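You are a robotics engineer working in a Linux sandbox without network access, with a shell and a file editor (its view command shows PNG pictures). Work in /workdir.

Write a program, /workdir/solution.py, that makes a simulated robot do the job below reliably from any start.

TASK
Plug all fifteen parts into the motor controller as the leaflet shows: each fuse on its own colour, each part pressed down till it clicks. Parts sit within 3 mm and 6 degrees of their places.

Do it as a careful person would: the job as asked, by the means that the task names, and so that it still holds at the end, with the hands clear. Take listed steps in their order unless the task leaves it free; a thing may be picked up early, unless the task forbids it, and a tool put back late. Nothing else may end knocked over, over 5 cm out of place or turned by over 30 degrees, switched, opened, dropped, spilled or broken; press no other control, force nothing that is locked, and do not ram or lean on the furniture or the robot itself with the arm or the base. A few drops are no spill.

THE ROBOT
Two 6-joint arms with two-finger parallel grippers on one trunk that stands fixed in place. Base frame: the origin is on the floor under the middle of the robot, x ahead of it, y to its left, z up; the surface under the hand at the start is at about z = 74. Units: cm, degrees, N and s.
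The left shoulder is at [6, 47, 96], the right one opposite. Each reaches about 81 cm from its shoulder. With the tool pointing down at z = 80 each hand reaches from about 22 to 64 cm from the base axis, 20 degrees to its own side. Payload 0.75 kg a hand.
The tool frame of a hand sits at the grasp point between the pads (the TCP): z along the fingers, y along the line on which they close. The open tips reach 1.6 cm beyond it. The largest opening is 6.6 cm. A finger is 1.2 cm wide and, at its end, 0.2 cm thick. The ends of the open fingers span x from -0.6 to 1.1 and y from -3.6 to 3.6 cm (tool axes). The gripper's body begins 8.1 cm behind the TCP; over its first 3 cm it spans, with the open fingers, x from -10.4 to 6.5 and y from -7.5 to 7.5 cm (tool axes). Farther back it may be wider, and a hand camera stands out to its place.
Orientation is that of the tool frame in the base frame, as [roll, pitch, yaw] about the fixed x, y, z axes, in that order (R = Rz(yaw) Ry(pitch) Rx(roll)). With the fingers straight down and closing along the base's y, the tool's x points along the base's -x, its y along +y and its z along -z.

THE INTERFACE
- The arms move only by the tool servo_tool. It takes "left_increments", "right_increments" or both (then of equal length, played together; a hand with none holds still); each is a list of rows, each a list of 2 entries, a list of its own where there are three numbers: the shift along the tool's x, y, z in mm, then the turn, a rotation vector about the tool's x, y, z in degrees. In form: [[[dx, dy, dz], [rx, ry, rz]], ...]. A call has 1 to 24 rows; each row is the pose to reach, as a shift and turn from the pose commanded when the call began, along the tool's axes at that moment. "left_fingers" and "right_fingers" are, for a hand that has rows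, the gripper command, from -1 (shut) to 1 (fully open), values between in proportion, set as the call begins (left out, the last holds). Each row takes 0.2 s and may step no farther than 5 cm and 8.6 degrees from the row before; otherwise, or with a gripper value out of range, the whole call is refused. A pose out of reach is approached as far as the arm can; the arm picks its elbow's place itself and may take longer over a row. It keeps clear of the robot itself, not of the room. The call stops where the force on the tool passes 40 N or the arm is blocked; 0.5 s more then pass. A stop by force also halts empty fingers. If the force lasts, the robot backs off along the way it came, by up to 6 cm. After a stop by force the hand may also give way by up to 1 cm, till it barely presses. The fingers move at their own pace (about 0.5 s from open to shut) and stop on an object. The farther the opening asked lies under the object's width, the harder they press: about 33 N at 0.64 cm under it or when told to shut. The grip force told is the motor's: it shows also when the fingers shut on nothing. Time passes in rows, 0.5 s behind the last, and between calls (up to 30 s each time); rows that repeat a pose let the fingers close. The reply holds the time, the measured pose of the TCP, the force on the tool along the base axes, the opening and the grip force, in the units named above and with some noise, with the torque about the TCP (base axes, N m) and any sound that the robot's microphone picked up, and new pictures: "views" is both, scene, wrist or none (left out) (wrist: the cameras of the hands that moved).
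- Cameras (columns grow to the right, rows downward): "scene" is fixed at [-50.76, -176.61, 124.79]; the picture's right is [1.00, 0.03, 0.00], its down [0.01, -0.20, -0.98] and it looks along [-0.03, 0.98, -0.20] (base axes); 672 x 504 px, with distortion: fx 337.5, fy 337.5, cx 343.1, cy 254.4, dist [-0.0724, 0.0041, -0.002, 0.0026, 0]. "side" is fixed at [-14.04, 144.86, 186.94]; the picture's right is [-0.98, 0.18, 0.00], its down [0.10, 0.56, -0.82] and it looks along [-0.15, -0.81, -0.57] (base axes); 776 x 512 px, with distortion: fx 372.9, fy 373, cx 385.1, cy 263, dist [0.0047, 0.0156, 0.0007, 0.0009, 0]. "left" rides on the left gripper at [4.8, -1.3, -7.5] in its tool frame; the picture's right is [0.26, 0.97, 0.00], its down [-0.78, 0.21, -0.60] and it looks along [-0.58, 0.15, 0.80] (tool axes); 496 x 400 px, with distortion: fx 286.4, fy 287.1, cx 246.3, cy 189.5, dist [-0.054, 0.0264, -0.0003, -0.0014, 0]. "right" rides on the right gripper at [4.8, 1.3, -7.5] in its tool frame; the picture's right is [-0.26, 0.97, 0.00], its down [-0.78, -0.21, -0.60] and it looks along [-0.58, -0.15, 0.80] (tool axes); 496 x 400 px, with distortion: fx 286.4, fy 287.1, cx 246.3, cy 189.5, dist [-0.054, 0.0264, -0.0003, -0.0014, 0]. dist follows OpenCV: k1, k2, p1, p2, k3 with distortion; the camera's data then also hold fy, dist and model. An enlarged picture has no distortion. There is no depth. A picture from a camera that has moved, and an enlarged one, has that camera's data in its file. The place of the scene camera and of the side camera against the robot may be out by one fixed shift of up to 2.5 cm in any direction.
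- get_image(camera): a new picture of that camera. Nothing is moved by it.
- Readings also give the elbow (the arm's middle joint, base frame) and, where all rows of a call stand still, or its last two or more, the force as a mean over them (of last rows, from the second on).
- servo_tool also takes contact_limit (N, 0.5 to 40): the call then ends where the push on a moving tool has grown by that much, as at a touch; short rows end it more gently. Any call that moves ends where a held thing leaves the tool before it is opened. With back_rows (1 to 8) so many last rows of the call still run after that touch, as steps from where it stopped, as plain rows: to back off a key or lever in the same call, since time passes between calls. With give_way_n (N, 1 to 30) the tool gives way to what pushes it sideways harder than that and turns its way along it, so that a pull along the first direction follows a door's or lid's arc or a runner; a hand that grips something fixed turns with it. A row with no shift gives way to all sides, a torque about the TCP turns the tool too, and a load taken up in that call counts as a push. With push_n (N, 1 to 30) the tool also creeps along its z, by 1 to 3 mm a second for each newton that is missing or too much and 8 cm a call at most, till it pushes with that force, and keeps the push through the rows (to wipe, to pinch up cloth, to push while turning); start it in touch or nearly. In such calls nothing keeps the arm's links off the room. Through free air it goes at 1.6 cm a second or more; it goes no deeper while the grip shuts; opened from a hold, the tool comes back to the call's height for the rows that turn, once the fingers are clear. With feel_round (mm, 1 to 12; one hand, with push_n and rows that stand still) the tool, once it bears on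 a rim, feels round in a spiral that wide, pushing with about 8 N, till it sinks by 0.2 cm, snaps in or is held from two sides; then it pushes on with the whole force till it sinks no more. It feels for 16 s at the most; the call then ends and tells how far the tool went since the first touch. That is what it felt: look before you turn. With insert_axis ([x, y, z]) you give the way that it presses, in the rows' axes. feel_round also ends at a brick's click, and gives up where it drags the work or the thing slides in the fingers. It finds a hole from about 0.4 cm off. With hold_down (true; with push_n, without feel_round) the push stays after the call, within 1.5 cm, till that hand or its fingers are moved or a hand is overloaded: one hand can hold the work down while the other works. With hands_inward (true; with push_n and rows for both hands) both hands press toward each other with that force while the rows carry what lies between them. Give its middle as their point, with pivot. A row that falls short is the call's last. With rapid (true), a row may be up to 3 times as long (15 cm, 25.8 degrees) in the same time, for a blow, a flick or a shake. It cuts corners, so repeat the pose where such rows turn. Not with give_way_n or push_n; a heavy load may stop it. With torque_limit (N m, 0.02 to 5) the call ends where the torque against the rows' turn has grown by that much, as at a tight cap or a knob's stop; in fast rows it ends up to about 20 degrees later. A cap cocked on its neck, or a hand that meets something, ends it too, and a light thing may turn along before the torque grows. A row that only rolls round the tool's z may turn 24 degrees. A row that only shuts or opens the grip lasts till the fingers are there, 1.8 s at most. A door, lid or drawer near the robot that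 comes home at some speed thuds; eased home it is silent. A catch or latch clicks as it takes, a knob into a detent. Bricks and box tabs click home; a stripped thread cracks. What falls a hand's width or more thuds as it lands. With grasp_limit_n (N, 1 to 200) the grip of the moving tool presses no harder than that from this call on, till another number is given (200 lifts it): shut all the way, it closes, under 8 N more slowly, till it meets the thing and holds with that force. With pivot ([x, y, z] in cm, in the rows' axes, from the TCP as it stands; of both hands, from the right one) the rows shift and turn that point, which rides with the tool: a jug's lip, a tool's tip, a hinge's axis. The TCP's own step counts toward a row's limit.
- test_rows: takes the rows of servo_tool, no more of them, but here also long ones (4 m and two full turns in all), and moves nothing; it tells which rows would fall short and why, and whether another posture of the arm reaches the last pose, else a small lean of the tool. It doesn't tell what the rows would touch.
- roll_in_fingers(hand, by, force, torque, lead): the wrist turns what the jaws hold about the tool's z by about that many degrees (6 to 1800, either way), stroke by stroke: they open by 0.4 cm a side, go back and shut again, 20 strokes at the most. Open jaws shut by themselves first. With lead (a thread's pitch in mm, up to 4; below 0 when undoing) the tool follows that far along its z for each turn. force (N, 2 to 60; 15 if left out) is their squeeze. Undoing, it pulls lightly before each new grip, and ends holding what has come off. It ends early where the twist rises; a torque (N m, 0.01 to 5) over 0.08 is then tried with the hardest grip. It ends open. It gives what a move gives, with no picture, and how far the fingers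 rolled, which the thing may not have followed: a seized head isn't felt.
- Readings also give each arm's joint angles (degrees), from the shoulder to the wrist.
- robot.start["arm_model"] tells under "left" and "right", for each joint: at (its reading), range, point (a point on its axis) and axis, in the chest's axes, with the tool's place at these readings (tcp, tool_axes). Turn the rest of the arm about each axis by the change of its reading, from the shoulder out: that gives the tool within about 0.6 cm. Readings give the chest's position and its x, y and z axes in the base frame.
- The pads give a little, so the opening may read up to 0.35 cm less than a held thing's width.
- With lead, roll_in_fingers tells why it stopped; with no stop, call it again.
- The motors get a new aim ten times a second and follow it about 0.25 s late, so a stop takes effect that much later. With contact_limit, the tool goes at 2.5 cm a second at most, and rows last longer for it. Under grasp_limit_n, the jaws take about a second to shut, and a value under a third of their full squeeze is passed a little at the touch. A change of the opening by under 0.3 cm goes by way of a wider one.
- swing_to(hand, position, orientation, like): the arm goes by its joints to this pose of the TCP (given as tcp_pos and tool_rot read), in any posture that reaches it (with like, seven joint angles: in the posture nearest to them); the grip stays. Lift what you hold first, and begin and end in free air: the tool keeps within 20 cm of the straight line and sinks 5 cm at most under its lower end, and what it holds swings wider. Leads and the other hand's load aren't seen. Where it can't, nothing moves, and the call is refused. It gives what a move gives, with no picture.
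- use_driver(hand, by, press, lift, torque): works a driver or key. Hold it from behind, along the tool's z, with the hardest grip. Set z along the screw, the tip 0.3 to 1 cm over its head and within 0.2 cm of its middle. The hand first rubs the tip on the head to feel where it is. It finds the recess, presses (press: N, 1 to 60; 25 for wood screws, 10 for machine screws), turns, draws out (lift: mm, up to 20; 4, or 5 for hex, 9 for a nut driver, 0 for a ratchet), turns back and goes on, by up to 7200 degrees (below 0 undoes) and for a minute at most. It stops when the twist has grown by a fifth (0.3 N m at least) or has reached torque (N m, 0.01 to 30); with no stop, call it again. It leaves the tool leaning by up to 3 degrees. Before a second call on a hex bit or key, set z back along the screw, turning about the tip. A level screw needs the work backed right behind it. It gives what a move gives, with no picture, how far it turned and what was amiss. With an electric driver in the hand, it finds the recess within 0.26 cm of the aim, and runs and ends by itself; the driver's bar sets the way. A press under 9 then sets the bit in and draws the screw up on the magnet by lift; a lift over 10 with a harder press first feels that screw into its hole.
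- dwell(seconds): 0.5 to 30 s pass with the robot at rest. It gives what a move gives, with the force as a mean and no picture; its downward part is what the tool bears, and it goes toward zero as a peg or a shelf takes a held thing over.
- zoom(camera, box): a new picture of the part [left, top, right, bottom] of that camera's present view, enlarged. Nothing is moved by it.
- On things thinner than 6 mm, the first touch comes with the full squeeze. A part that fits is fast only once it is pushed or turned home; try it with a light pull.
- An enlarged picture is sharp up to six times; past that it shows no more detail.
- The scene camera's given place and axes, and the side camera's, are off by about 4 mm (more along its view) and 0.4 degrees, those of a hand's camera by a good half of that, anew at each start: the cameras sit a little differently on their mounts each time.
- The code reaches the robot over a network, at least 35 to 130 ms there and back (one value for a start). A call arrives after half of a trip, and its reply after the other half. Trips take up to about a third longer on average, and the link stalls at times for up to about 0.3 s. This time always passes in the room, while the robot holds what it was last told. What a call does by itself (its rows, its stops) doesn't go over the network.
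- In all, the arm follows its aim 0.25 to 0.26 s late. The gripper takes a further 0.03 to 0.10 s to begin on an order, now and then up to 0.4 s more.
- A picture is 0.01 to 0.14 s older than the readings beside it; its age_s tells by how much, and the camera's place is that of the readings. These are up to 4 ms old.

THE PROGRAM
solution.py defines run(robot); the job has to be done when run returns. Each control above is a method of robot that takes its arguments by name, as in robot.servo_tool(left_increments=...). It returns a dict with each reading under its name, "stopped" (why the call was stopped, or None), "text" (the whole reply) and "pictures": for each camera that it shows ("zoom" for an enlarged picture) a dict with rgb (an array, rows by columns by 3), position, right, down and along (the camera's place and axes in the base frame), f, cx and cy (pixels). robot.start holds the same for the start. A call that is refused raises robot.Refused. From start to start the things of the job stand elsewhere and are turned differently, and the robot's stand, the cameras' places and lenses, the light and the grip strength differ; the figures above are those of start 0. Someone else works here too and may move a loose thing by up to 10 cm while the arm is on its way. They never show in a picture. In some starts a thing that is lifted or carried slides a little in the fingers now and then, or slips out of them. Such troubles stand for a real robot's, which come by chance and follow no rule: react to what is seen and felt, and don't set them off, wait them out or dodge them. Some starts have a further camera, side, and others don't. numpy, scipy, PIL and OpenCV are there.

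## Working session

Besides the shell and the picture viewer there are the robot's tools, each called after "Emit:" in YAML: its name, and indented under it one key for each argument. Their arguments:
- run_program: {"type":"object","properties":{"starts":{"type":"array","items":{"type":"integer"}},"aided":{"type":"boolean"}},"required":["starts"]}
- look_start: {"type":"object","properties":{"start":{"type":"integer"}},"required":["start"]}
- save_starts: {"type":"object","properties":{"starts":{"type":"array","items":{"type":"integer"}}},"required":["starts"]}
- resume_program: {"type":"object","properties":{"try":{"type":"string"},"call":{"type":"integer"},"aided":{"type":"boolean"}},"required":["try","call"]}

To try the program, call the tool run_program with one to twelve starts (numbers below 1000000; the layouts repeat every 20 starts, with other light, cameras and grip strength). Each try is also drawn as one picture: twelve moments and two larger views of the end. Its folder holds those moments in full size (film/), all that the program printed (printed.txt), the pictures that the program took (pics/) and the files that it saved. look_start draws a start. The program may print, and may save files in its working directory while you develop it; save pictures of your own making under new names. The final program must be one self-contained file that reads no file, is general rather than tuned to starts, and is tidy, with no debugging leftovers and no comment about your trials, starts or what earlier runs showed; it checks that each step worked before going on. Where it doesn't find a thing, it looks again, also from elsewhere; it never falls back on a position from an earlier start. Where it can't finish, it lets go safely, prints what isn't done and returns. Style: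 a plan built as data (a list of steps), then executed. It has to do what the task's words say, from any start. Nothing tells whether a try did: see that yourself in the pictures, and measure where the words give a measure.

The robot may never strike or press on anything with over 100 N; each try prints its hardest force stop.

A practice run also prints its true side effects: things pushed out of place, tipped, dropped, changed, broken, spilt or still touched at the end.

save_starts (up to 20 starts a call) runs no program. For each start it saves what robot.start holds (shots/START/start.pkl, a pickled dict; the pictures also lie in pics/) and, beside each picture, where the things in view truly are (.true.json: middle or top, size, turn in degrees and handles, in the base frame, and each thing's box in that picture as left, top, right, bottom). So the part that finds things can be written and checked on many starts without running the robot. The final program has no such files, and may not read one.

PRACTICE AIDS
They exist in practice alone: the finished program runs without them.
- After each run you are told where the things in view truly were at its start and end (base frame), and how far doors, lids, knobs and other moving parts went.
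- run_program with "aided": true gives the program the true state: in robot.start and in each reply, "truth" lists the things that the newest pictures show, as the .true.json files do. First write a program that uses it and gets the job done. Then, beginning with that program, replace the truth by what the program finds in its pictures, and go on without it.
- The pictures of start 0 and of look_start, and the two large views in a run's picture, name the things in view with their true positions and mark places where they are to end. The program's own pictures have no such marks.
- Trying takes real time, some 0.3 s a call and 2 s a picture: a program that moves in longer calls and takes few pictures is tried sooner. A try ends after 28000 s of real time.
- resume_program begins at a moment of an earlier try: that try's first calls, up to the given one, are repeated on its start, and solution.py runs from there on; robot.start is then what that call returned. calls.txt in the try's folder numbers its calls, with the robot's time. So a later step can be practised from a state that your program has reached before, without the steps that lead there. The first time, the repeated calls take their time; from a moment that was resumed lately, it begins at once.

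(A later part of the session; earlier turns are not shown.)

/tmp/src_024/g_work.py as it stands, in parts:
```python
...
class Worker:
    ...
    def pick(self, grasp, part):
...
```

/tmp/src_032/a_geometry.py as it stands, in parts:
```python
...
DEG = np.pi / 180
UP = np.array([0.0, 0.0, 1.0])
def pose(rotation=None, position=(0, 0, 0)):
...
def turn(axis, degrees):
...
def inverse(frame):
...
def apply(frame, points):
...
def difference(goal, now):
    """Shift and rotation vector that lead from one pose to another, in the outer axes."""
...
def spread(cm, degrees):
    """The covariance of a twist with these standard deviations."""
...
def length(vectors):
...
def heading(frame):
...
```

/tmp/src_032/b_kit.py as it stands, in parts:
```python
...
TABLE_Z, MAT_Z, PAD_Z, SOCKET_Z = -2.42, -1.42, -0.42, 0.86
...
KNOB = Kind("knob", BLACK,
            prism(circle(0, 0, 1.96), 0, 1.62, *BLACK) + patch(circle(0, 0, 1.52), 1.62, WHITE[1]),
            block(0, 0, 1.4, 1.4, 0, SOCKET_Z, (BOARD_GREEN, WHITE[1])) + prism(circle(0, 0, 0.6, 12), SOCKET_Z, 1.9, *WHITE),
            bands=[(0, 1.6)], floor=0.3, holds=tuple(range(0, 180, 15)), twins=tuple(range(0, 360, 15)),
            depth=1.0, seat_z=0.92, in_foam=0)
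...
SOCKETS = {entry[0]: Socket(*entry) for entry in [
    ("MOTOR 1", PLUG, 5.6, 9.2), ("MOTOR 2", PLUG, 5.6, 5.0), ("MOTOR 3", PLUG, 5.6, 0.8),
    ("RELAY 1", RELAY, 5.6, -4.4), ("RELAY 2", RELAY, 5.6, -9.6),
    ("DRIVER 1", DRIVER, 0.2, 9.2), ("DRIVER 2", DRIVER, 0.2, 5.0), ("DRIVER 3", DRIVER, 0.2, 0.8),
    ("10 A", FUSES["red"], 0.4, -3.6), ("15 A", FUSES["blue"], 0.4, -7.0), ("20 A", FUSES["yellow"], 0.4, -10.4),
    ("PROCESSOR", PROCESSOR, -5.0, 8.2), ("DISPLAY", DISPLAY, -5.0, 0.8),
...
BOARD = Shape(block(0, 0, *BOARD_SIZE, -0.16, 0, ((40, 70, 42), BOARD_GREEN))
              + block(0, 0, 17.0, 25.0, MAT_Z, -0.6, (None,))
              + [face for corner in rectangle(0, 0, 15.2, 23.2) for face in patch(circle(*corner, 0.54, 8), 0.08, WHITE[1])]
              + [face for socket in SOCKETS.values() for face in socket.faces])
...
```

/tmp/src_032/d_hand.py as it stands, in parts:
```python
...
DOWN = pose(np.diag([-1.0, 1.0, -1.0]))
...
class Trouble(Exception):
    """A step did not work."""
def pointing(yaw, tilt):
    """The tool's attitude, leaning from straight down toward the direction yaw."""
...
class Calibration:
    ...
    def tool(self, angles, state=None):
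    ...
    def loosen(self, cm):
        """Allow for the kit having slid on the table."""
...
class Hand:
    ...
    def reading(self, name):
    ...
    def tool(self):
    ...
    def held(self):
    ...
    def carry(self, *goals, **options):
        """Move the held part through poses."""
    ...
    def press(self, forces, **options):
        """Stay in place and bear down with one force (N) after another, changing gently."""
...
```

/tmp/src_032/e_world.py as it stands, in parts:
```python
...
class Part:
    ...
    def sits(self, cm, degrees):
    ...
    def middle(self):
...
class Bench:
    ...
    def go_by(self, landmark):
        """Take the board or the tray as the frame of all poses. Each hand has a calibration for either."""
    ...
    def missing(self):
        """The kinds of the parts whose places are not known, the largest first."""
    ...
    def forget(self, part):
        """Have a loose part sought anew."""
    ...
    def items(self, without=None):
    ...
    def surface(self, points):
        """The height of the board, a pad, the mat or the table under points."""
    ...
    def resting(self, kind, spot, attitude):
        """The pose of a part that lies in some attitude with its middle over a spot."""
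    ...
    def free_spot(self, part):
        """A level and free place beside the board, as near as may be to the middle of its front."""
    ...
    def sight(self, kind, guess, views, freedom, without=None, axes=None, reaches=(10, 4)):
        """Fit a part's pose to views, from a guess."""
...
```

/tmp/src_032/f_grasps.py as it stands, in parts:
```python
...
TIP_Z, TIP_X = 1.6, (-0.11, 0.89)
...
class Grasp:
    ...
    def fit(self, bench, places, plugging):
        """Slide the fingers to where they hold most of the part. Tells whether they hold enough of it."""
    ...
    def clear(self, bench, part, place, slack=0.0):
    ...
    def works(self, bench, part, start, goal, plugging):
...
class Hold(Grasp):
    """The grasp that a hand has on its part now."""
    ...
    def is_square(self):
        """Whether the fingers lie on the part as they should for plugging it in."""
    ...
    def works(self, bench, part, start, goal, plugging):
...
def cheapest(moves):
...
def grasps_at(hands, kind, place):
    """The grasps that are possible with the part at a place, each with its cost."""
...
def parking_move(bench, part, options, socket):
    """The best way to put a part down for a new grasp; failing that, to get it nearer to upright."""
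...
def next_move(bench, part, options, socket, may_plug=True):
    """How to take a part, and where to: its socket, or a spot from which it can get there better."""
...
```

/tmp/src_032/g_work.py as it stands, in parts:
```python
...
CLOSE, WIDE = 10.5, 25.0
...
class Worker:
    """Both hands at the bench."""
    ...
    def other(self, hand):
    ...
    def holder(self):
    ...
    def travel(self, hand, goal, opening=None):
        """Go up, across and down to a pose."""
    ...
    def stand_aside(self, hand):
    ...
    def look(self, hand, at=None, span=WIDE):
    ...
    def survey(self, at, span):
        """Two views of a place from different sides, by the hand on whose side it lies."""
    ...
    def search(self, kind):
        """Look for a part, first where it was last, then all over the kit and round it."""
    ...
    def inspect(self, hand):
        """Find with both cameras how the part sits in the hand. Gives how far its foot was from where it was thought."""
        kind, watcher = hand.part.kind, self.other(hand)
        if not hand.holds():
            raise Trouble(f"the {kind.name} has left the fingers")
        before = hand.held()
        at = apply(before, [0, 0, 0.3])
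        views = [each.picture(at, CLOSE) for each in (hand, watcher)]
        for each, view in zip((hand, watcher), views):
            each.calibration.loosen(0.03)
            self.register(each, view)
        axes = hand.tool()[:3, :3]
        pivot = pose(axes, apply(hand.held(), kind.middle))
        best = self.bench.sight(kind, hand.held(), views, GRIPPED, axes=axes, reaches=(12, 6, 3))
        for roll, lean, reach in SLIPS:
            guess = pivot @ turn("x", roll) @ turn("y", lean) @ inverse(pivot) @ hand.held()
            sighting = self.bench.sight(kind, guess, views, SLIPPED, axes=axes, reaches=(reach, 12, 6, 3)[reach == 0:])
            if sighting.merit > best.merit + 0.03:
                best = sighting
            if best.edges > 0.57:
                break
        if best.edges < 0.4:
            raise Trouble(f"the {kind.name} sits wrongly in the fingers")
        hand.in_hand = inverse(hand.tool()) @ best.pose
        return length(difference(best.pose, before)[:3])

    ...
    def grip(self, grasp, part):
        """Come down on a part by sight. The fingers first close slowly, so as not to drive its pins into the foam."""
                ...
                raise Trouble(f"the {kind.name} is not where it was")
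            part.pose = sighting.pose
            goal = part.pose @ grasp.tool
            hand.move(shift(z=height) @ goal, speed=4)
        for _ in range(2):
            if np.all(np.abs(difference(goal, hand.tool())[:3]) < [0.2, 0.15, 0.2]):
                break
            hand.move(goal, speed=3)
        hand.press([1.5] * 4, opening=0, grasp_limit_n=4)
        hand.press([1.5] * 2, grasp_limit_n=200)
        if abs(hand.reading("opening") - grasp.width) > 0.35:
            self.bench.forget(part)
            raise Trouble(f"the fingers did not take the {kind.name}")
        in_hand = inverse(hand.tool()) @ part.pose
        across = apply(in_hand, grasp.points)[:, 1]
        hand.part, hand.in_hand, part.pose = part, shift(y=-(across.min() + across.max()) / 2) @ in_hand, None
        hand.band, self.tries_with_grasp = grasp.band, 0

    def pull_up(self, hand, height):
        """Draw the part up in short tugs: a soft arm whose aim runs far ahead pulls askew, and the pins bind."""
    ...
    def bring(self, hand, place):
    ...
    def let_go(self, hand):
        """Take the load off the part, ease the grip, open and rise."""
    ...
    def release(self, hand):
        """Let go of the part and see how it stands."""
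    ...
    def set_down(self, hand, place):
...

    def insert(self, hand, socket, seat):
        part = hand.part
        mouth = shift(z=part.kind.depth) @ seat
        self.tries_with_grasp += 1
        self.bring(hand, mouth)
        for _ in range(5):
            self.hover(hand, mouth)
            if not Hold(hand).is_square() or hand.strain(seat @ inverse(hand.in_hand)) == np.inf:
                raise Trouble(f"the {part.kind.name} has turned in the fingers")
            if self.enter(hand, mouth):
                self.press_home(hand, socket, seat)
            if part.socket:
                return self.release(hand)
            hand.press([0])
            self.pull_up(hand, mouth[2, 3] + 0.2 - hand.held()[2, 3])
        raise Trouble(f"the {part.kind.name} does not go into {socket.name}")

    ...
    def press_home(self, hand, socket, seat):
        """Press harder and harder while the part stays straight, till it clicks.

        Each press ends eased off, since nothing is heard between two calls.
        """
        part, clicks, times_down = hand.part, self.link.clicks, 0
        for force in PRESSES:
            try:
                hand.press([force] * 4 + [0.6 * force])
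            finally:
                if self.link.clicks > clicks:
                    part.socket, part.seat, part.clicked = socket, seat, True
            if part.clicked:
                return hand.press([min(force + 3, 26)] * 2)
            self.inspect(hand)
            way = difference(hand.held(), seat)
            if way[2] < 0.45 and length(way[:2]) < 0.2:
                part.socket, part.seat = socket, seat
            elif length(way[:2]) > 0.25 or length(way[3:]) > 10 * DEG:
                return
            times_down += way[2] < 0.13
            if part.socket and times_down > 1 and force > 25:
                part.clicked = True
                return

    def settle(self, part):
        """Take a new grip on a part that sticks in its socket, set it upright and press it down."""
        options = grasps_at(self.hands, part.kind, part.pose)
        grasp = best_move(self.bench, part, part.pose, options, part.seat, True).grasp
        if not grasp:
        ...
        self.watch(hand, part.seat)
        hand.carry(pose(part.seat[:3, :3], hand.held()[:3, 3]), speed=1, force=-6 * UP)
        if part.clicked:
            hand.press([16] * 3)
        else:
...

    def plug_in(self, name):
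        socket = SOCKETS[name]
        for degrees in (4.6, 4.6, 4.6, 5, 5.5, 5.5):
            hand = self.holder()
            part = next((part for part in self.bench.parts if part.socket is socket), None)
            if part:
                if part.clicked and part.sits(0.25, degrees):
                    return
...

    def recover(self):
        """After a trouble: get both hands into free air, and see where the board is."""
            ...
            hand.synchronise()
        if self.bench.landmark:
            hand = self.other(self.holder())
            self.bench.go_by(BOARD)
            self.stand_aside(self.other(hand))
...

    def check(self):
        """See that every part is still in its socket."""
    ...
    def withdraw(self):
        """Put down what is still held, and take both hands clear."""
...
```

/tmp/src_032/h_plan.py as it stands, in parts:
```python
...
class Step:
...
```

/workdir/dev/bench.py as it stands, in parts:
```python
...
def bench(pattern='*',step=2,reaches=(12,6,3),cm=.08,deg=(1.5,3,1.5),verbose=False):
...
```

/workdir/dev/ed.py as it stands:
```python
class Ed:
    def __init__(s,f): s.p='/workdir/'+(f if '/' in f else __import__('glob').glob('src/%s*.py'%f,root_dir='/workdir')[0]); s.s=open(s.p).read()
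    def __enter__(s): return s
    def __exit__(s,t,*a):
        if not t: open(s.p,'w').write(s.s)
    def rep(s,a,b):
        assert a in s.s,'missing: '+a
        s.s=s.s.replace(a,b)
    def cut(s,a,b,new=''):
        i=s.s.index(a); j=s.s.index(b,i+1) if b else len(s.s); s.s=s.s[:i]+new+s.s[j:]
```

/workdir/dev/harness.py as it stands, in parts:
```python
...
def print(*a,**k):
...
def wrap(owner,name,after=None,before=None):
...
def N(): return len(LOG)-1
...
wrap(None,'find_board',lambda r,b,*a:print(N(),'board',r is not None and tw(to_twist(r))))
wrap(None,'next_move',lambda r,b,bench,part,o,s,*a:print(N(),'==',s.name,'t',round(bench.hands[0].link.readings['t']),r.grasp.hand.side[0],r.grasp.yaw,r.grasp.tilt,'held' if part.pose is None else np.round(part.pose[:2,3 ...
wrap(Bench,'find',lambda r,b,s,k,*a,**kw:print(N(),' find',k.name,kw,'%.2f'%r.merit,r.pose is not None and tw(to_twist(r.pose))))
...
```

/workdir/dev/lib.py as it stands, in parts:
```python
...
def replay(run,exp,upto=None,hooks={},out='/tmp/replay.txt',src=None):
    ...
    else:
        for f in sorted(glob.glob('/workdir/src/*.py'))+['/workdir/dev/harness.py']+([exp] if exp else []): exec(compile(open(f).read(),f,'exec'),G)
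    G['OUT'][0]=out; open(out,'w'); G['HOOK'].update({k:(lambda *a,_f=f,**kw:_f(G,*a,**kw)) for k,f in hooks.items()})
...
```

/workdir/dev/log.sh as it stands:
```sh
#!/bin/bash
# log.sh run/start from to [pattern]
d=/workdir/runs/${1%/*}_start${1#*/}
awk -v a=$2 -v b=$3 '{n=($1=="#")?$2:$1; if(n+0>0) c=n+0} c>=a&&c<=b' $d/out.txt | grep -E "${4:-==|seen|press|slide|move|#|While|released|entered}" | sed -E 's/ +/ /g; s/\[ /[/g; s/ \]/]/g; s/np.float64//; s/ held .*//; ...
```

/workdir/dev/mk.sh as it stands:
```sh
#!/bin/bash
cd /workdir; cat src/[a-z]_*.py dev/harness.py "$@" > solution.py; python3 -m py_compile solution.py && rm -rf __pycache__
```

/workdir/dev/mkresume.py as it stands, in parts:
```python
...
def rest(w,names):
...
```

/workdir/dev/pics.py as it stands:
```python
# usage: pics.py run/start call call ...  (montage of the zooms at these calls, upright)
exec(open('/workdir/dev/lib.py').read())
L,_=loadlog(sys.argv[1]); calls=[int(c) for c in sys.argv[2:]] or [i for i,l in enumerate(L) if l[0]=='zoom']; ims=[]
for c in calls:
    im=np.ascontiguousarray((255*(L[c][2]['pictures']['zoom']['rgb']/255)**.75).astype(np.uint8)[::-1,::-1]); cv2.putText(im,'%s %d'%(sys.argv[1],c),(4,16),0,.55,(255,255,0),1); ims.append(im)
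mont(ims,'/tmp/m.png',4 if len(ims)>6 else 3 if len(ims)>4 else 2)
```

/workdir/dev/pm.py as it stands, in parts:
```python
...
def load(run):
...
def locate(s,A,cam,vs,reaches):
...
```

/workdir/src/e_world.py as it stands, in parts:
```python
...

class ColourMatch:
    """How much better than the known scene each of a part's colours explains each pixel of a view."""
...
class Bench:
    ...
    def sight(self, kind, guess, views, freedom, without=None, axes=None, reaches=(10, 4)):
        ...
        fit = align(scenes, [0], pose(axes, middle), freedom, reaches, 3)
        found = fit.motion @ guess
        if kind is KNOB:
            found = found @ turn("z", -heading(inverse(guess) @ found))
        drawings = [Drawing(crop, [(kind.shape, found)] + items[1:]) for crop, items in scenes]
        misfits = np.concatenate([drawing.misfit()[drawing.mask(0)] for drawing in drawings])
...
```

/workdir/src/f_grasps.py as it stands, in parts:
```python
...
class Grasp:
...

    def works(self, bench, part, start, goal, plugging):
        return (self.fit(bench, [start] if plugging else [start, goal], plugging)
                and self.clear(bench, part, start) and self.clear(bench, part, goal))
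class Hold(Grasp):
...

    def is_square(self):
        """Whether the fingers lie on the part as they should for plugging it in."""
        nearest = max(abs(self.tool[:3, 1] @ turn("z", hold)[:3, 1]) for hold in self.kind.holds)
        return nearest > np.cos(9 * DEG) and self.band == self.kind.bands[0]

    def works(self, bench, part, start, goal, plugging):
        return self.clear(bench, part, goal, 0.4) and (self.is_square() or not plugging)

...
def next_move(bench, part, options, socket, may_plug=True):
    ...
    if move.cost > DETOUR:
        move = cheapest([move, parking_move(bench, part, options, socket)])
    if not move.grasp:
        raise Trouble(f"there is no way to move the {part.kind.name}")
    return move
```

View /tmp/m.png

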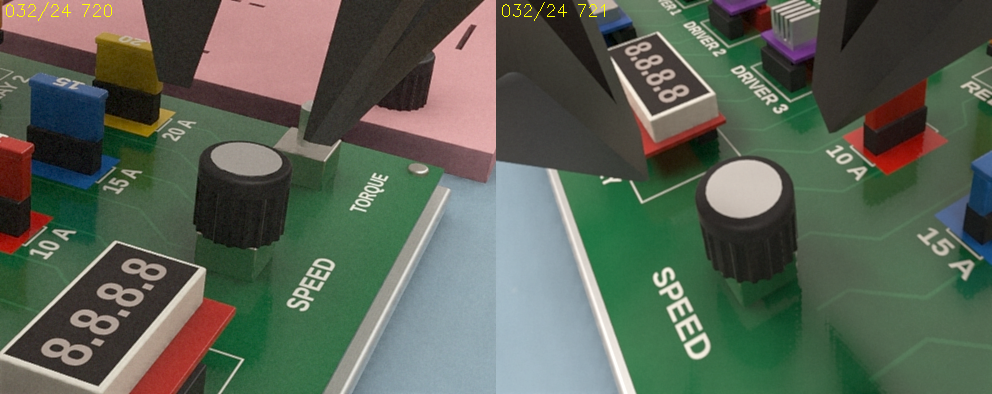

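```bash
cd /workdir && python3 - <<'EOF'
import sys; sys.path.insert(0,'/workdir/dev')
from ed import Ed
with Ed('e') as e:
    e.rep('''        found = fit.motion @ guess
        if kind is KNOB:
            found = found @ turn("z", -heading(inverse(guess) @ found))
''','''        found = unspun(kind, fit.motion @ guess, guess)
''')
    e.rep('''class ColourMatch:''','''def unspun(kind, found, before):
    """A knob's turn about its own axis does not show, so it is taken to be as before."""
    return found @ turn("z", -heading(inverse(before) @ found)) if kind is KNOB else found


class ColourMatch:''')
with Ed('f') as e:
    e.cut('    def is_square(self):','    def works(self, bench, part, start, goal, plugging):\n        return self.clear(bench, part, goal, 0.4)','''    def is_square(self):
        """Whether the fingers lie on the part as they should for plugging it in."""
        nearest = max(abs(self.tool[:3, 1] @ turn("z", hold)[:3, 1]) for hold in self.kind.holds)
        lowest = min(apply(self.tool, [corner, 0, TIP_Z])[2] for corner in TIP_X)
        return nearest > np.cos(9 * DEG) and lowest > self.kind.floor - 0.6 and self.band == self.kind.bands[0]

''')
    e.rep('''        move = cheapest([move, parking_move(bench, part, options, socket)])
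    if not move.grasp:
        raise Trouble(f"there is no way to move the {part.kind.name}")
    return move''','''        move = cheapest([move, parking_move(bench, part, options, socket)])
    return move''')
with Ed('g') as e:
    e.rep('''        hand.in_hand = inverse(hand.tool()) @ best.pose
''','''        hand.in_hand = inverse(hand.tool()) @ unspun(kind, best.pose, before)
''')
    e.rep('''        hand.press([1.5] * 4, opening=0, grasp_limit_n=4)
        hand.press([1.5] * 2, grasp_limit_n=200)
''','''        for limit, squeeze in ((4, 1), (200, 15)):
            for _ in range(3):
                hand.press([1.5] * 3, opening=0, grasp_limit_n=limit)
                if hand.reading("grip_force") > squeeze:
                    break
''')
    e.rep('''        self.tries_with_grasp += 1
        self.bring(hand, mouth)''','''        self.bring(hand, mouth)''')
    e.rep('''    def insert(self, hand, socket, seat):''','''    def lay_down(self, hand):
        """Put the part beside the board just as it is held, and have it sought anew."""
        part = hand.part
        attitude = pose((pointing(-hand.sign * 30, 25) @ hand.in_hand)[:3, :3])
        place = self.bench.resting(part.kind, self.bench.free_spot(part), attitude)
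        self.bench.go_by(BOARD)
        self.stand_aside(self.other(hand))
        self.travel(hand, place @ inverse(hand.in_hand))
        self.let_go(hand)
        self.bench.forget(part)

    def insert(self, hand, socket, seat):''')
    e.rep('''                return hand.press([min(force + 3, 26)] * 2)
''','''                hand.press([min(force + 3, 26)] * 2 + [10])
                self.inspect(hand)
                return self.straighten(hand)
''')
    e.rep('''    def settle(self, part):''','''    def straighten(self, hand):
        """Set a part upright that leans in its socket."""
        upright = pose(hand.part.seat[:3, :3], hand.held()[:3, 3])
        if length(difference(upright, hand.held())) > 2 * DEG:
            hand.carry(upright, speed=1, force=-6 * UP)

    def settle(self, part):''')
    e.rep('''        hand.carry(pose(part.seat[:3, :3], hand.held()[:3, 3]), speed=1, force=-6 * UP)
        if part.clicked:''','''        self.straighten(hand)
        if part.clicked:''')
    e.cut('    def plug_in(self, name):','    def recover(self):','''    def pick(self, socket):
        """Take up a part for a socket, one that lies about before one that is packed. Gives where it goes next."""
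        for kind in self.bench.missing():
            self.search(kind)
        part = max((part for part in self.bench.parts if part.kind is socket.kind and not part.socket),
                   key=lambda part: (self.bench.surface(part.middle()) != PAD_Z, part.pose[1, 3]))
        move = next_move(self.bench, part, grasps_at(self.hands, part.kind, part.pose), socket)
        if not move.grasp:
            self.bench.forget(part)
            raise Trouble(f"there is no way to take the {part.kind.name}")
        self.grip(move.grasp, part)
        self.pull_up(move.grasp.hand, 0.85)
        return move

    def plug_in(self, name):
        socket = SOCKETS[name]
        for degrees in (4.6, 4.6, 4.6, 4.6, 5, 5.5, 5.5):
            hand = self.holder()
            part = next((part for part in self.bench.parts if part.socket is socket), None)
            if part:
                if part.clicked and part.sits(0.25, degrees):
                    return
                self.settle(part)
                continue
            if hand:
                self.tries_with_grasp += 1
                options = [(0, Hold(hand))] if self.tries_with_grasp < 4 else []
                move = next_move(self.bench, hand.part, options, socket, self.tries_with_grasp < 2)
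            else:
                move = self.pick(socket)
            if move.plugging:
                self.insert(move.grasp.hand, socket, move.place)
            elif move.grasp:
                self.set_down(move.grasp.hand, move.place)
            else:
                self.lay_down(hand)
        raise Trouble(f"no part sits right in {name} yet")

''')
    e.cut('''        hand = self.holder()
        if hand:
            self.stand_aside(self.other(hand))
            attitude''','''        if self.bench.landmark:
            for hand in self.hands:
                self.stand_aside(hand)''','''        if self.holder():
            self.lay_down(self.holder())
''')
s=open('/workdir/dev/harness.py').read()
s=s.replace("wrap(None,'next_move',lambda r,b,bench,part,o,s,*a:print(","wrap(Worker,'lay_down',lambda r,b,w,h:print(N(),'LAID DOWN'))\nwrap(None,'next_move',lambda r,b,bench,part,o,s,*a:r.grasp and print(")
open('/workdir/dev/harness.py','w').write(s)
EOF
sed -n '/def insert/,/def pick/p' src/g_work.py; tail -12 src/g_work.py
```

```text
    def insert(self, hand, socket, seat):
        part = hand.part
        mouth = shift(z=part.kind.depth) @ seat
        self.bring(hand, mouth)
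        for _ in range(5):
            self.hover(hand, mouth)
            if not Hold(hand).is_square() or hand.strain(seat @ inverse(hand.in_hand)) == np.inf:
                raise Trouble(f"the {part.kind.name} has turned in the fingers")
            if self.enter(hand, mouth):
                self.press_home(hand, socket, seat)
            if part.socket:
                return self.release(hand)
            hand.press([0])
            self.pull_up(hand, mouth[2, 3] + 0.2 - hand.held()[2, 3])
        raise Trouble(f"the {part.kind.name} does not go into {socket.name}")

    def enter(self, hand, mouth):
        """Land the part lightly on its socket and stroke it across the slot. Tells whether it has dropped in."""
        hand.carry(shift(*(-0.1 * UP - 0.06 * hand.outward(mouth[:3, 3]))) @ mouth, speed=1.5)
        if length(difference(mouth, hand.held())[:2]) > 0.28:
            return False
        stroke, push, rows = np.zeros(3), np.zeros(3), 1
        for _ in range(5):
            hand.slide(stroke, push - LIGHT_TOUCH * UP, rows)
            self.inspect(hand)
            way = difference(mouth, hand.held())[:3]
            off, sunk = length(way[:2]), way[2]
            if sunk > 0.25 or off > 0.32:
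                return off < 0.2
            if sunk > 0.08 and off < 0.1:
                break
            along = unit(way * [1, 1, 0])
            stroke, push, rows = (off + 0.06) * along, 1.5 * along, 3
        return off < 0.12

    def press_home(self, hand, socket, seat):
        """Press harder and harder while the part stays straight, till it clicks.

        Each press ends eased off, since nothing is heard between two calls.
        """
        part, clicks, times_down = hand.part, self.link.clicks, 0
        for force in PRESSES:
            try:
                hand.press([force] * 4 + [0.6 * force])
            finally:
                if self.link.clicks > clicks:
                    part.socket, part.seat, part.clicked = socket, seat, True
            if part.clicked:
                hand.press([min(force + 3, 26)] * 2 + [10])
                self.inspect(hand)
                return self.straighten(hand)
            self.inspect(hand)
            way = difference(hand.held(), seat)
            if way[2] < 0.45 and length(way[:2]) < 0.2:
                part.socket, part.seat = socket, seat
            elif length(way[:2]) > 0.25 or length(way[3:]) > 10 * DEG:
                return
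            times_down += way[2] < 0.13
            if part.socket and times_down > 1 and force > 25:
                part.clicked = True
                return

    def straighten(self, hand):
        """Set a part upright that leans in its socket."""
        upright = pose(hand.part.seat[:3, :3], hand.held()[:3, 3])
        if length(difference(upright, hand.held())) > 2 * DEG:
            hand.carry(upright, speed=1, force=-6 * UP)

    def settle(self, part):
        """Take a new grip on a part that sticks in its socket, set it upright and press it down."""
        options = grasps_at(self.hands, part.kind, part.pose)
        grasp = best_move(self.bench, part, part.pose, options, part.seat, True).grasp
        if not grasp:
            raise Trouble(f"there is no way to get at the {part.kind.name}")
        hand = grasp.hand
        self.grip(grasp, part)
        self.watch(hand, part.seat)
        self.straighten(hand)
        if part.clicked:
            hand.press([16] * 3)
        else:
            self.press_home(hand, part.socket, part.seat)
        self.release(hand)

    def pick(self, socket):
            for part in [part for part in self.bench.parts if part.socket and part.socket.y * y > 0]:
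                sighting = self.bench.sight(part.kind, part.pose, views, spread(0.1, 1), part)
                if sighting.merit < 0 or length(difference(sighting.pose, part.seat)[:3]) > 0.3:
                    raise Trouble(f"the {part.kind.name} does not look home in {part.socket.name}")

    def withdraw(self):
        """Put down what is still held, and take both hands clear."""
        if self.holder():
            self.lay_down(self.holder())
        if self.bench.landmark:
            for hand in self.hands:
                self.stand_aside(hand)
```

```bash
cd /workdir && for s in 22 23 24; do grep -E "sight" runs/032_start$s/out.txt | tail -15 | sed -E 's/ +/ /g; s/\[ /[/g; s/ at .* by/ by/' | awk '{printf "%s | ", $0} END{print ""}' | sed -E 's/[0-9]+ sight //g'; done; grep -h -B1 released runs/032*/out.txt | grep sight | sed -E 's/ +/ /g' | python3 -c "
import sys,re,collections
R=collections.defaultdict(list)
for l in sys.stdin:
    m=re.search(r'sight (.*?) (\d\.\d+) (\d+\.\d)',l); R[m[1]].append(float(m[2])-float(m[3])/12)
for k,v in R.items(): print(k,'%.2f %.2f'%(min(v),max(v)))"
```

```text
red fuse 0.87 1.6 75 by [0.01 -0.03 0.02 -0.41 -0.26 0.2 ] | blue fuse 0.87 1.6 64 by [0.01 -0.01 0.04 0.54 -0.75 -0.01] | yellow fuse 0.73 4.2 84 by [0.07 0.02 -0.02 0.13 -1.31 -0.34] | knob 0.87 2.4 201 by [0.04 0.03 -0.06 1.32 -0.07 0.04] | relay 0.85 3.2 287 by [0.06 0. -0.05 0.17 -1.99 0.25] | relay 0.87 3.5 300 by [-0.03 0.02 0.04 0.18 -0.42 0.41] | knob 0.84 1.4 177 by [0.02 0.04 -0.02 1.61 -1.46 -0.02] | processor 0.64 2.0 511 by [0.03 -0.03 0.05 -2.77 -2.28 -1.06] | terminal plug 0.76 0.5 150 by [0.01 -0.02 0.02 -0.14 1.01 0.39] | terminal plug 0.81 0.4 190 by [-0.04 -0. 0.04 -0.19 -0.09 0.16] | terminal plug 0.76 0.5 179 by [-0.03 -0.02 0.02 -0.63 -0.25 -0.07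] | display 0.86 2.9 524 by [-0.06 0.02 0.02 -0.19 0.66 -0.12] | driver 0.49 2.0 323 by [0.02 -0. 0.01 -0.61 0.09 0.61] | driver 0.61 2.3 299 by [-0. 0.04 0. 0.44 -0.7 0.13] | driver 0.60 1.7 312 by [0.02 0.02 0. -0.01 -1.29 0.19] | 
red fuse 0.84 1.9 71 by [0.01 -0.01 0.03 -1.15 -0.23 0.52] | blue fuse 0.88 1.9 70 by [-0.02 -0.04 0.05 -0.73 -0.65 0.25] | yellow fuse 0.67 5.3 83 by [-0.03 -0.04 0.14 0.42 -1.04 -0.04] | knob 0.87 2.1 202 by [0.01 0.03 -0. 1.17 -1.05 0.02] | relay 0.82 3.8 291 by [0.04 0.02 -0.05 0.63 -1.52 0.47] | relay 0.85 3.5 301 by [-0.02 0.03 0.01 0.71 -0.49 0.47] | knob 0.84 1.3 183 by [-0.01 0.01 0.01 1.29 -1.16 0. ] | processor 0.70 2.0 515 by [0.03 -0.01 0.06 -1.99 -2.32 -0.59] | terminal plug 0.83 0.5 190 by [-0.04 -0.02 0.03 -0.5 0.44 0.31] | terminal plug 0.77 0.6 147 by [-0.02 -0.02 0.01 -0.21 0.35 0.3 ] | terminal plug 0.78 0.5 171 by [-0.04 -0.02 -0. -0.38 0.5 -0.27] | display 0.86 2.9 513 by [-0.02 0.01 0.01 -0.85 -0.53 -0.24] | driver 0.53 2.3 300 by [0.02 -0. 0.02 -0.21 -0.12 0.21] | driver 0.65 2.2 269 by [0.01 0.04 -0.01 0.49 -0.55 0.1 ] | driver 0.60 2.2 327 by [0.01 0.03 -0.01 0.26 -0.78 0.13] | 
red fuse 0.79 1.3 80 by [0. -0.03 0.03 -1.27 -0.73 1.05] | blue fuse 0.87 1.3 70 by [-0.04 -0.03 0.06 -1.09 -0.56 0.14] | yellow fuse 0.69 3.5 77 by [-0.07 -0.05 0.14 -0.58 -0.45 -0.9 ] | knob 0.83 2.2 204 by [-0. 0.03 0.01 1.6 -0.64 0.04] | relay 0.78 4.3 291 by [0.02 0.01 -0.02 0.57 -1.78 0.06] | relay 0.84 3.8 274 by [0.08 -0.03 -0.04 0.08 -2.34 -0.53] | knob 0.80 1.3 187 by [-0.01 0.02 0.05 1.81 -1.68 -0.01] | processor 0.67 1.9 545 by [0.03 -0.02 0.04 -2.38 -2.19 -0.8 ] | terminal plug 0.79 0.5 148 by [-0.03 0.02 0.02 0.27 0.15 -0.13] | terminal plug 0.82 0.6 180 by [-0.02 0.01 0.03 0.07 0.13 0.34] | terminal plug 0.77 0.6 179 by [-0.06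 -0.02 0.01 -1.1 0.59 0.84] | display 0.85 3.1 542 by [-0.06 0. 0.02 -0.85 0.61 -0.15] | driver 0.56 2.4 315 by [0.02 0.01 0.02 -0.14 -0.91 0.42] | driver 0.61 2.5 283 by [0.01 0.03 -0.02 0.31 -0.64 -0.1 ] | driver 0.60 2.3 291 by [0.02 0.01 -0. 0.02 -1.18 -0. ] | 
terminal plug 0.45 0.72
relay 0.39 0.74
driver 0.43 0.52
red fuse 0.56 0.62
blue fuse 0.65 0.70
yellow fuse 0.34 0.43
processor 0.36 0.46
display 0.64 0.68
knob 0.48 0.63
```

```bash
cd /workdir && python3 - <<'EOF'
import sys; sys.path.insert(0,'/workdir/dev')
from ed import Ed
with Ed('e') as e:
    e.rep('''        """Have a loose part sought anew."""
        if not part.socket:''','''        """Have a part sought anew, unless it has clicked."""
        if not part.clicked:''')
    e.rep('''    def standing(self, without=None):''','''    def part_in(self, socket):
        return next((part for part in self.parts if part.socket is socket), None)

    def standing(self, without=None):''')
with Ed('g') as e:
    e.rep('self.tries_with_grasp, self.troubled = 0, False','self.tries_with_grasp, self.troubled, self.doubts = 0, False, []')
    e.cut('    def release(self, hand):','    def set_down(','''    def release(self, hand):
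        """Let go of the part and see how it stands."""
        part = hand.part
        self.let_go(hand)
        for each in self.hands:
            each.calibration.loosen(0.05)
        if not self.locate(part, [self.look(each, part.middle(), CLOSE) for each in self.hands]):
            self.bench.forget(part)
            raise Trouble(f"the {part.kind.name} did not stay as it was put")

''')
    e.rep('''    def inspect(self, hand):''','''    def locate(self, part, views):
        """Fit a standing part's pose anew. Tells whether it shows."""
        sighting = max((self.bench.sight(part.kind, part.pose, views, spread(0.3, 4), part, reaches=(reach, 10, 4))
                        for reach in (14, 40)), key=lambda each: each.merit)
        if sighting.merit > 0.1:
            part.pose = sighting.pose
        return sighting.merit > 0.1

    def review(self, socket):
        """Have a close look at what is in a socket already. If it has come out, it is sought anew."""
        part = self.bench.part_in(socket)
        if part and not self.locate(part, self.survey(part.middle(), CLOSE)):
            part.clicked = False
            self.bench.forget(part)

    def look_over_board(self):
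        """Note the sockets whose parts do not look home."""
        self.doubts = []
        for y in (6, -6):
            views = self.survey(np.array([0.0, y, 0]), WIDE)
            for part in [part for part in self.bench.parts if part.socket.y * y > 0]:
                sighting = self.bench.sight(part.kind, part.pose, views, spread(0.1, 1), part)
                if sighting.merit < 0.1 or length(difference(sighting.pose, part.seat)[:3]) > 0.25:
                    self.doubts.append(part.socket.name)

    def inspect(self, hand):''')
    e.rep('''        socket = SOCKETS[name]
''','''        socket = SOCKETS[name]
        self.review(socket)
''')
    e.rep('''            hand = self.holder()
            part = next((part for part in self.bench.parts if part.socket is socket), None)
''','''            hand, part = self.holder(), self.bench.part_in(socket)
''')
    e.cut('    def check(self):','    def withdraw(','''    def clear_doubts(self):
        while self.doubts:
            self.plug_in(self.doubts[0])
            self.doubts.pop(0)

''')
with Ed('h') as e:
    e.rep('''[Step("check the board", Worker.check)])''','''[Step("look over the board", Worker.look_over_board),
           Step("attend to the parts in doubt", Worker.clear_doubts, tries=10)])''')
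EOF
cat > dev/r1.py <<'EOF'
def go(w):
    w.tries_with_grasp=2
    rest(w,['10 A','15 A'])
EOF
python3 dev/mkresume.py 032/21 811 dev/r1.py
```

```text
end
```

Emit:
resume_program:
  try: "032_start21"
  call: 811

```text
start 21: the program ran to its end; ended at 1128 s after 131 calls; force stops 1, the hardest at 40 N; side effects: none; picture: runs/033_start21/film.png
truly, at the start (base frame, cm): processor module middle [49.0, -24.3, 76.1], turned -90.0 degrees; display module middle [63.0, 24.5, 76.2], turned -90.0 degrees; driver module middle [56.0, 26.9, 76.4], turned -90.0 degrees; driver module middle [56.0, 21.6, 76.4], turned -90.0 degrees; driver module middle [56.0, 16.3, 76.4], turned -90.0 degrees; terminal plug middle [63.0, -17.3, 76.5], turned -90.0 degrees; terminal plug middle [63.0, -22.6, 76.5], turned -90.0 degrees; terminal plug middle [63.0, -27.9, 76.5], turned -90.0 degrees; plug-in relay middle [49.0, 25.0, 77.3], turned -90.0 degrees; plug-in relay middle [49.0, 17.5, 77.3], turned -90.0 degrees; red fuse middle [56.0, -22.6, 76.2], turned -90.0 degrees; blue fuse middle [56.0, -27.9, 76.2], turned -90.0 degrees; yellow fuse middle [56.0, -17.3, 76.2], turned -90.0 degrees; encoder knob middle [63.0, 17.0, 76.8], turned -90.0 degrees; encoder knob middle [49.0, -17.3, 76.8], turned -90.0 degrees; black patch plug middle [54.9, -39.8, 74.6], turned -90.0 degrees
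truly, at the end (base frame, cm): processor module middle [49.0, -24.2, 76.1], turned -90.0 degrees; display module middle [63.0, 24.5, 76.2], turned -90.0 degrees; driver module middle [55.0, 8.8, 77.7], turned -90.0 degrees; driver module middle [55.0, 4.6, 77.7], turned -90.0 degrees; driver module middle [55.0, 0.4, 77.7], turned -90.0 degrees; terminal plug middle [60.4, 8.8, 77.8], turned -90.0 degrees; terminal plug middle [60.4, 4.6, 77.8], turned -90.0 degrees; terminal plug middle [60.4, 0.4, 77.8], turned -90.0 degrees; plug-in relay middle [60.5, -4.8, 78.6], turned -90.0 degrees; plug-in relay middle [60.5, -10.0, 78.6], turned -91.0 degrees; red fuse middle [55.3, -4.2, 78.3], turned 90.0 degrees; blue fuse middle [55.2, -7.4, 77.6], turned -90.0 degrees; yellow fuse middle [56.0, -17.3, 76.2], turned -90.0 degrees; encoder knob middle [63.0, 17.0, 76.8], turned -90.0 degrees; encoder knob middle [49.0, -17.3, 76.8], turned -90.0 degrees; small black lid middle [46.8, 35.4, 75.8], turned -90.0 degrees
plug a red fuse into 10 A True
plug a blue fuse into 15 A True
take the hands clear True
calls 132 real 333 cpu 30 clicks 1
```

```bash
cd /workdir; dev/log.sh 033/21 0 400 '#|While|==|released|find|LAID|home|entered|Error|FAILED' | head -70
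```

```text
6 LAID DOWN
11 find red fuse {'anyhow': True} 0.50 [-8.63 1.6 -0.61 104.43 35.65 -100.38]
17 find red fuse {'anyhow': True} 0.22 [-8.77 1.91 -0.44 104.41 8.71 -91.71]
21 find red fuse {'anyhow': True} 0.62 [-8.69 1.66 -0.35 104.92 34.25 -98.77]
27 find red fuse {'anyhow': True} 0.24 [-8.72 1.82 -0.45 105.5 12.14 -95.12]
32 find red fuse {'anyhow': True} 0.21 [-10.7 0.2 -1.53 -14.69 49.03 32.04]
39 find red fuse {'anyhow': True} 0.39 [-8.58 1.54 -0.4 110.87 27.47 -106.74]
39 == 10 A t 1014 r 0 50 [-9. 2.] -> seat [0. 0. 0.] c6
63 entered True mm [-1.1 1.4 -6.3] rot [3.7 0.9 3.6]
78 home True SILENT 28
84 released [-0.4 -0.2 0.7 4.6 0.4 -0.2]
84 == 15 A t 1078 r 0 30 [1. -27.] -> seat [0. 0. 0.] c1
113 entered True mm [0.4 -0.3 -0.8] rot [0.2 -0.4 -0.1]
 # 120 servo_tool t 1114.5 | heard: snap
123 home True 24
129 released [-0.8 0.3 0.9 1.5 -0.8 -0.1]
```

```bash
cd /workdir && dev/log.sh 033/21 39 84 'press|seen|slide' | head -40;  python3 dev/pics.py 033/21 11 17 39 44 $(grep seen runs/033_start21/out.txt | head -1 | awk '{print $1-1, $1}') 83 84
```

```text
47 press r 1.5 {'opening': 0, 'grasp_limit_n': 4} went [0.08 -0.01 0.07 0.18 -0.18 -0.27] F [0.8, 2.8, 0.0] op 0.41 25.8
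48 press r 1.5 {'opening': 0, 'grasp_limit_n': 200} went [0.01 -0. -0. -0.04 -0.07 0.06] F [2.3, 3.8, -0.3] op 0.41 25.6
56 > seen mm [0.3 -1.4 15.9] rot [-2.4 1.6 1.8] slip [-1.3 -0.1 0. -0.1 1.6 -3.]
59 > seen mm [-0.8 4.8 4.7] rot [6.2 -0.1 -2.6] slip [-0.1 2. 0. -1.7 -0.5 6.8]
61 slide r [0. 0. 0.] went [-0.09 -0.14 -0.5 -0.15 0.29 -0.23] F [-3.4, -5.3, 3.8] op 0.41 26.4
63 > seen mm [-1.1 1.4 -6.3] rot [3.7 0.9 3.6] slip [0.1 0.6 -0.1 -5.3 0.2 0.3]
64 press r 10 went [-0.03 -0.03 -0.07 -0.08 0.17 -0.14] F [-1.2, -1.9, 3.8] op 0.41 25.7
66 > seen mm [-1.7 1.1 -7.2] rot [3.3 0.8 3.6] slip [-0. -0.3 0.2 0.1 -0.4 -0.3]
67 press r 17 went [0.02 0.02 -0.01 -0.17 -0.09 -0.1] F [0.5, 0.5, 9.9] op 0.41 26.0
69 > seen mm [-1.5 1.1 -7.2] rot [3.2 0.7 3.4] slip [-0. 0.1 -0.1 0.1 0. 0.1]
70 press r 21 went [0.01 0.01 0.01 -0.05 -0.01 -0.14] F [-8.3, -10.9, 13.5] op 0.41 26.0
72 > seen mm [-1.4 1.1 -7.2] rot [3.2 0.6 3.1] slip [-0. 0. 0.1 0. -0. 0.1]
73 press r 25 went [0.01 0.02 -0. -0.12 -0.06 -0.04] F [-5.6, -5.7, 15.1] op 0.41 26.2
75 > seen mm [-1.3 1. -7.2] rot [3.1 0.5 3.1] slip [0. -0.1 -0. -0. -0.1 0.1]
76 press r 28 went [0.02 0.05 -0. -0.33 -0.08 0.01] F [-8.5, -11.4, 18.4] op 0.41 26.0
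78 > seen mm [-1.1 1. -7.2] rot [2.7 0.5 3.] slip [0. -0. 0. 0.1 0.1 -0.1]
79 press r 1 went [0.02 0.01 0.02 -0.05 -0.03 0.22] F [-5.7, -6.9, 0.4] op 0.41 25.8
80 press r 1 {'grasp_limit_n': 1} went [0.03 -0.02 0.04 0.16 0.01 -0.21] F [1.4, 1.8, 0.3] op 0.49 3.4
81 press r 1 {'opening': 2.09} went [0.01 0.05 0.1 -0.1 0.08 0.08] F [-3.0, -4.9, 0.6] op 2.11 0.1Traceback (most recent call last):
  File "/workdir/dev/pics.py", line 5, in <module>
    im=np.ascontiguousarray((255*(L[c][2]['pictures']['zoom']['rgb']/255)**.75).astype(np.uint8)[::-1,::-1]); cv2.putText(im,'%s %d'%(sys.argv[1],c),(4,16),0,.55,(255,255,0),1); ims.append(im)
                                  ~~~~~~~~~~~~~~~~~~~^^^^^^^^
KeyError: 'zoom'
```

View /tmp/m.png

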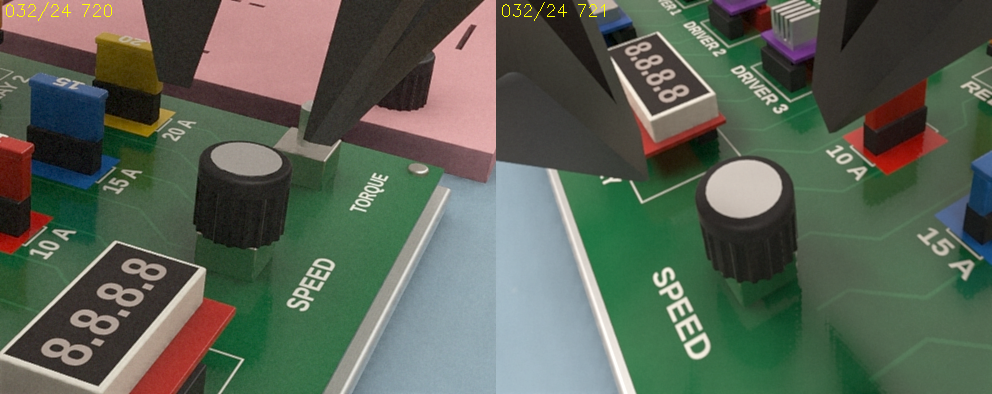

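```bash
cd /workdir && sed -i "s/^for c in calls:/for c in [c for c in calls if L[c][0]=='zoom']:/" dev/pics.py; python3 dev/pics.py 033/21 11 14 17 42 43 44 45 55 56 84
```

```text
(no output)
```

View /tmp/m.png

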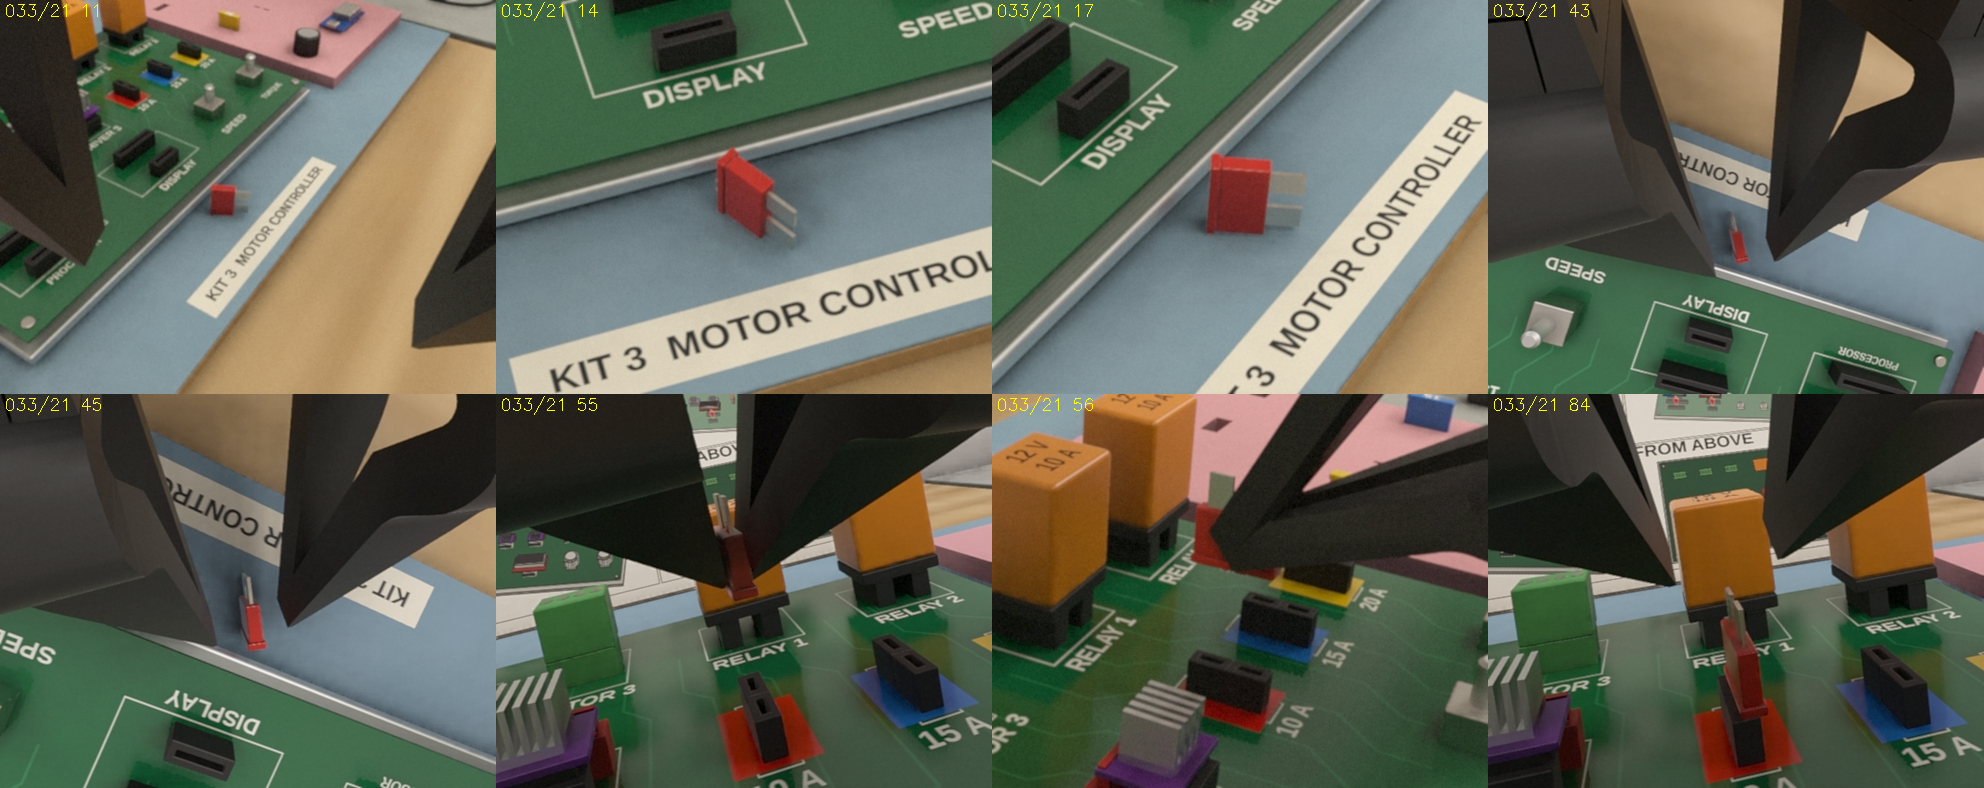

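```bash
cd /workdir && python3 - <<'EOF'
import pickle,glob
seen=set()
for f in sorted(glob.glob('runs/*/log.pkl')):
    try: L,_=pickle.load(open(f,'rb'))
    except Exception as e: continue
    for n,k,r in L:
        for t in r.get('truth') or []:
            key=tuple(sorted(t))
            if key not in seen and any(w in t['name'] for w in ('fuse','plug','relay','module','knob')): seen.add(key); print(f,t)
EOF
```

```text
runs/009_start1/log.pkl {'name': 'processor module', 'centre': [49.0, -24.3, 76.1], 'size': [4.9, 2.2, 1.8], 'yaw': -90.0, 'tilt': 0, 'foot_top_z': [75.2, 77.0]}
```

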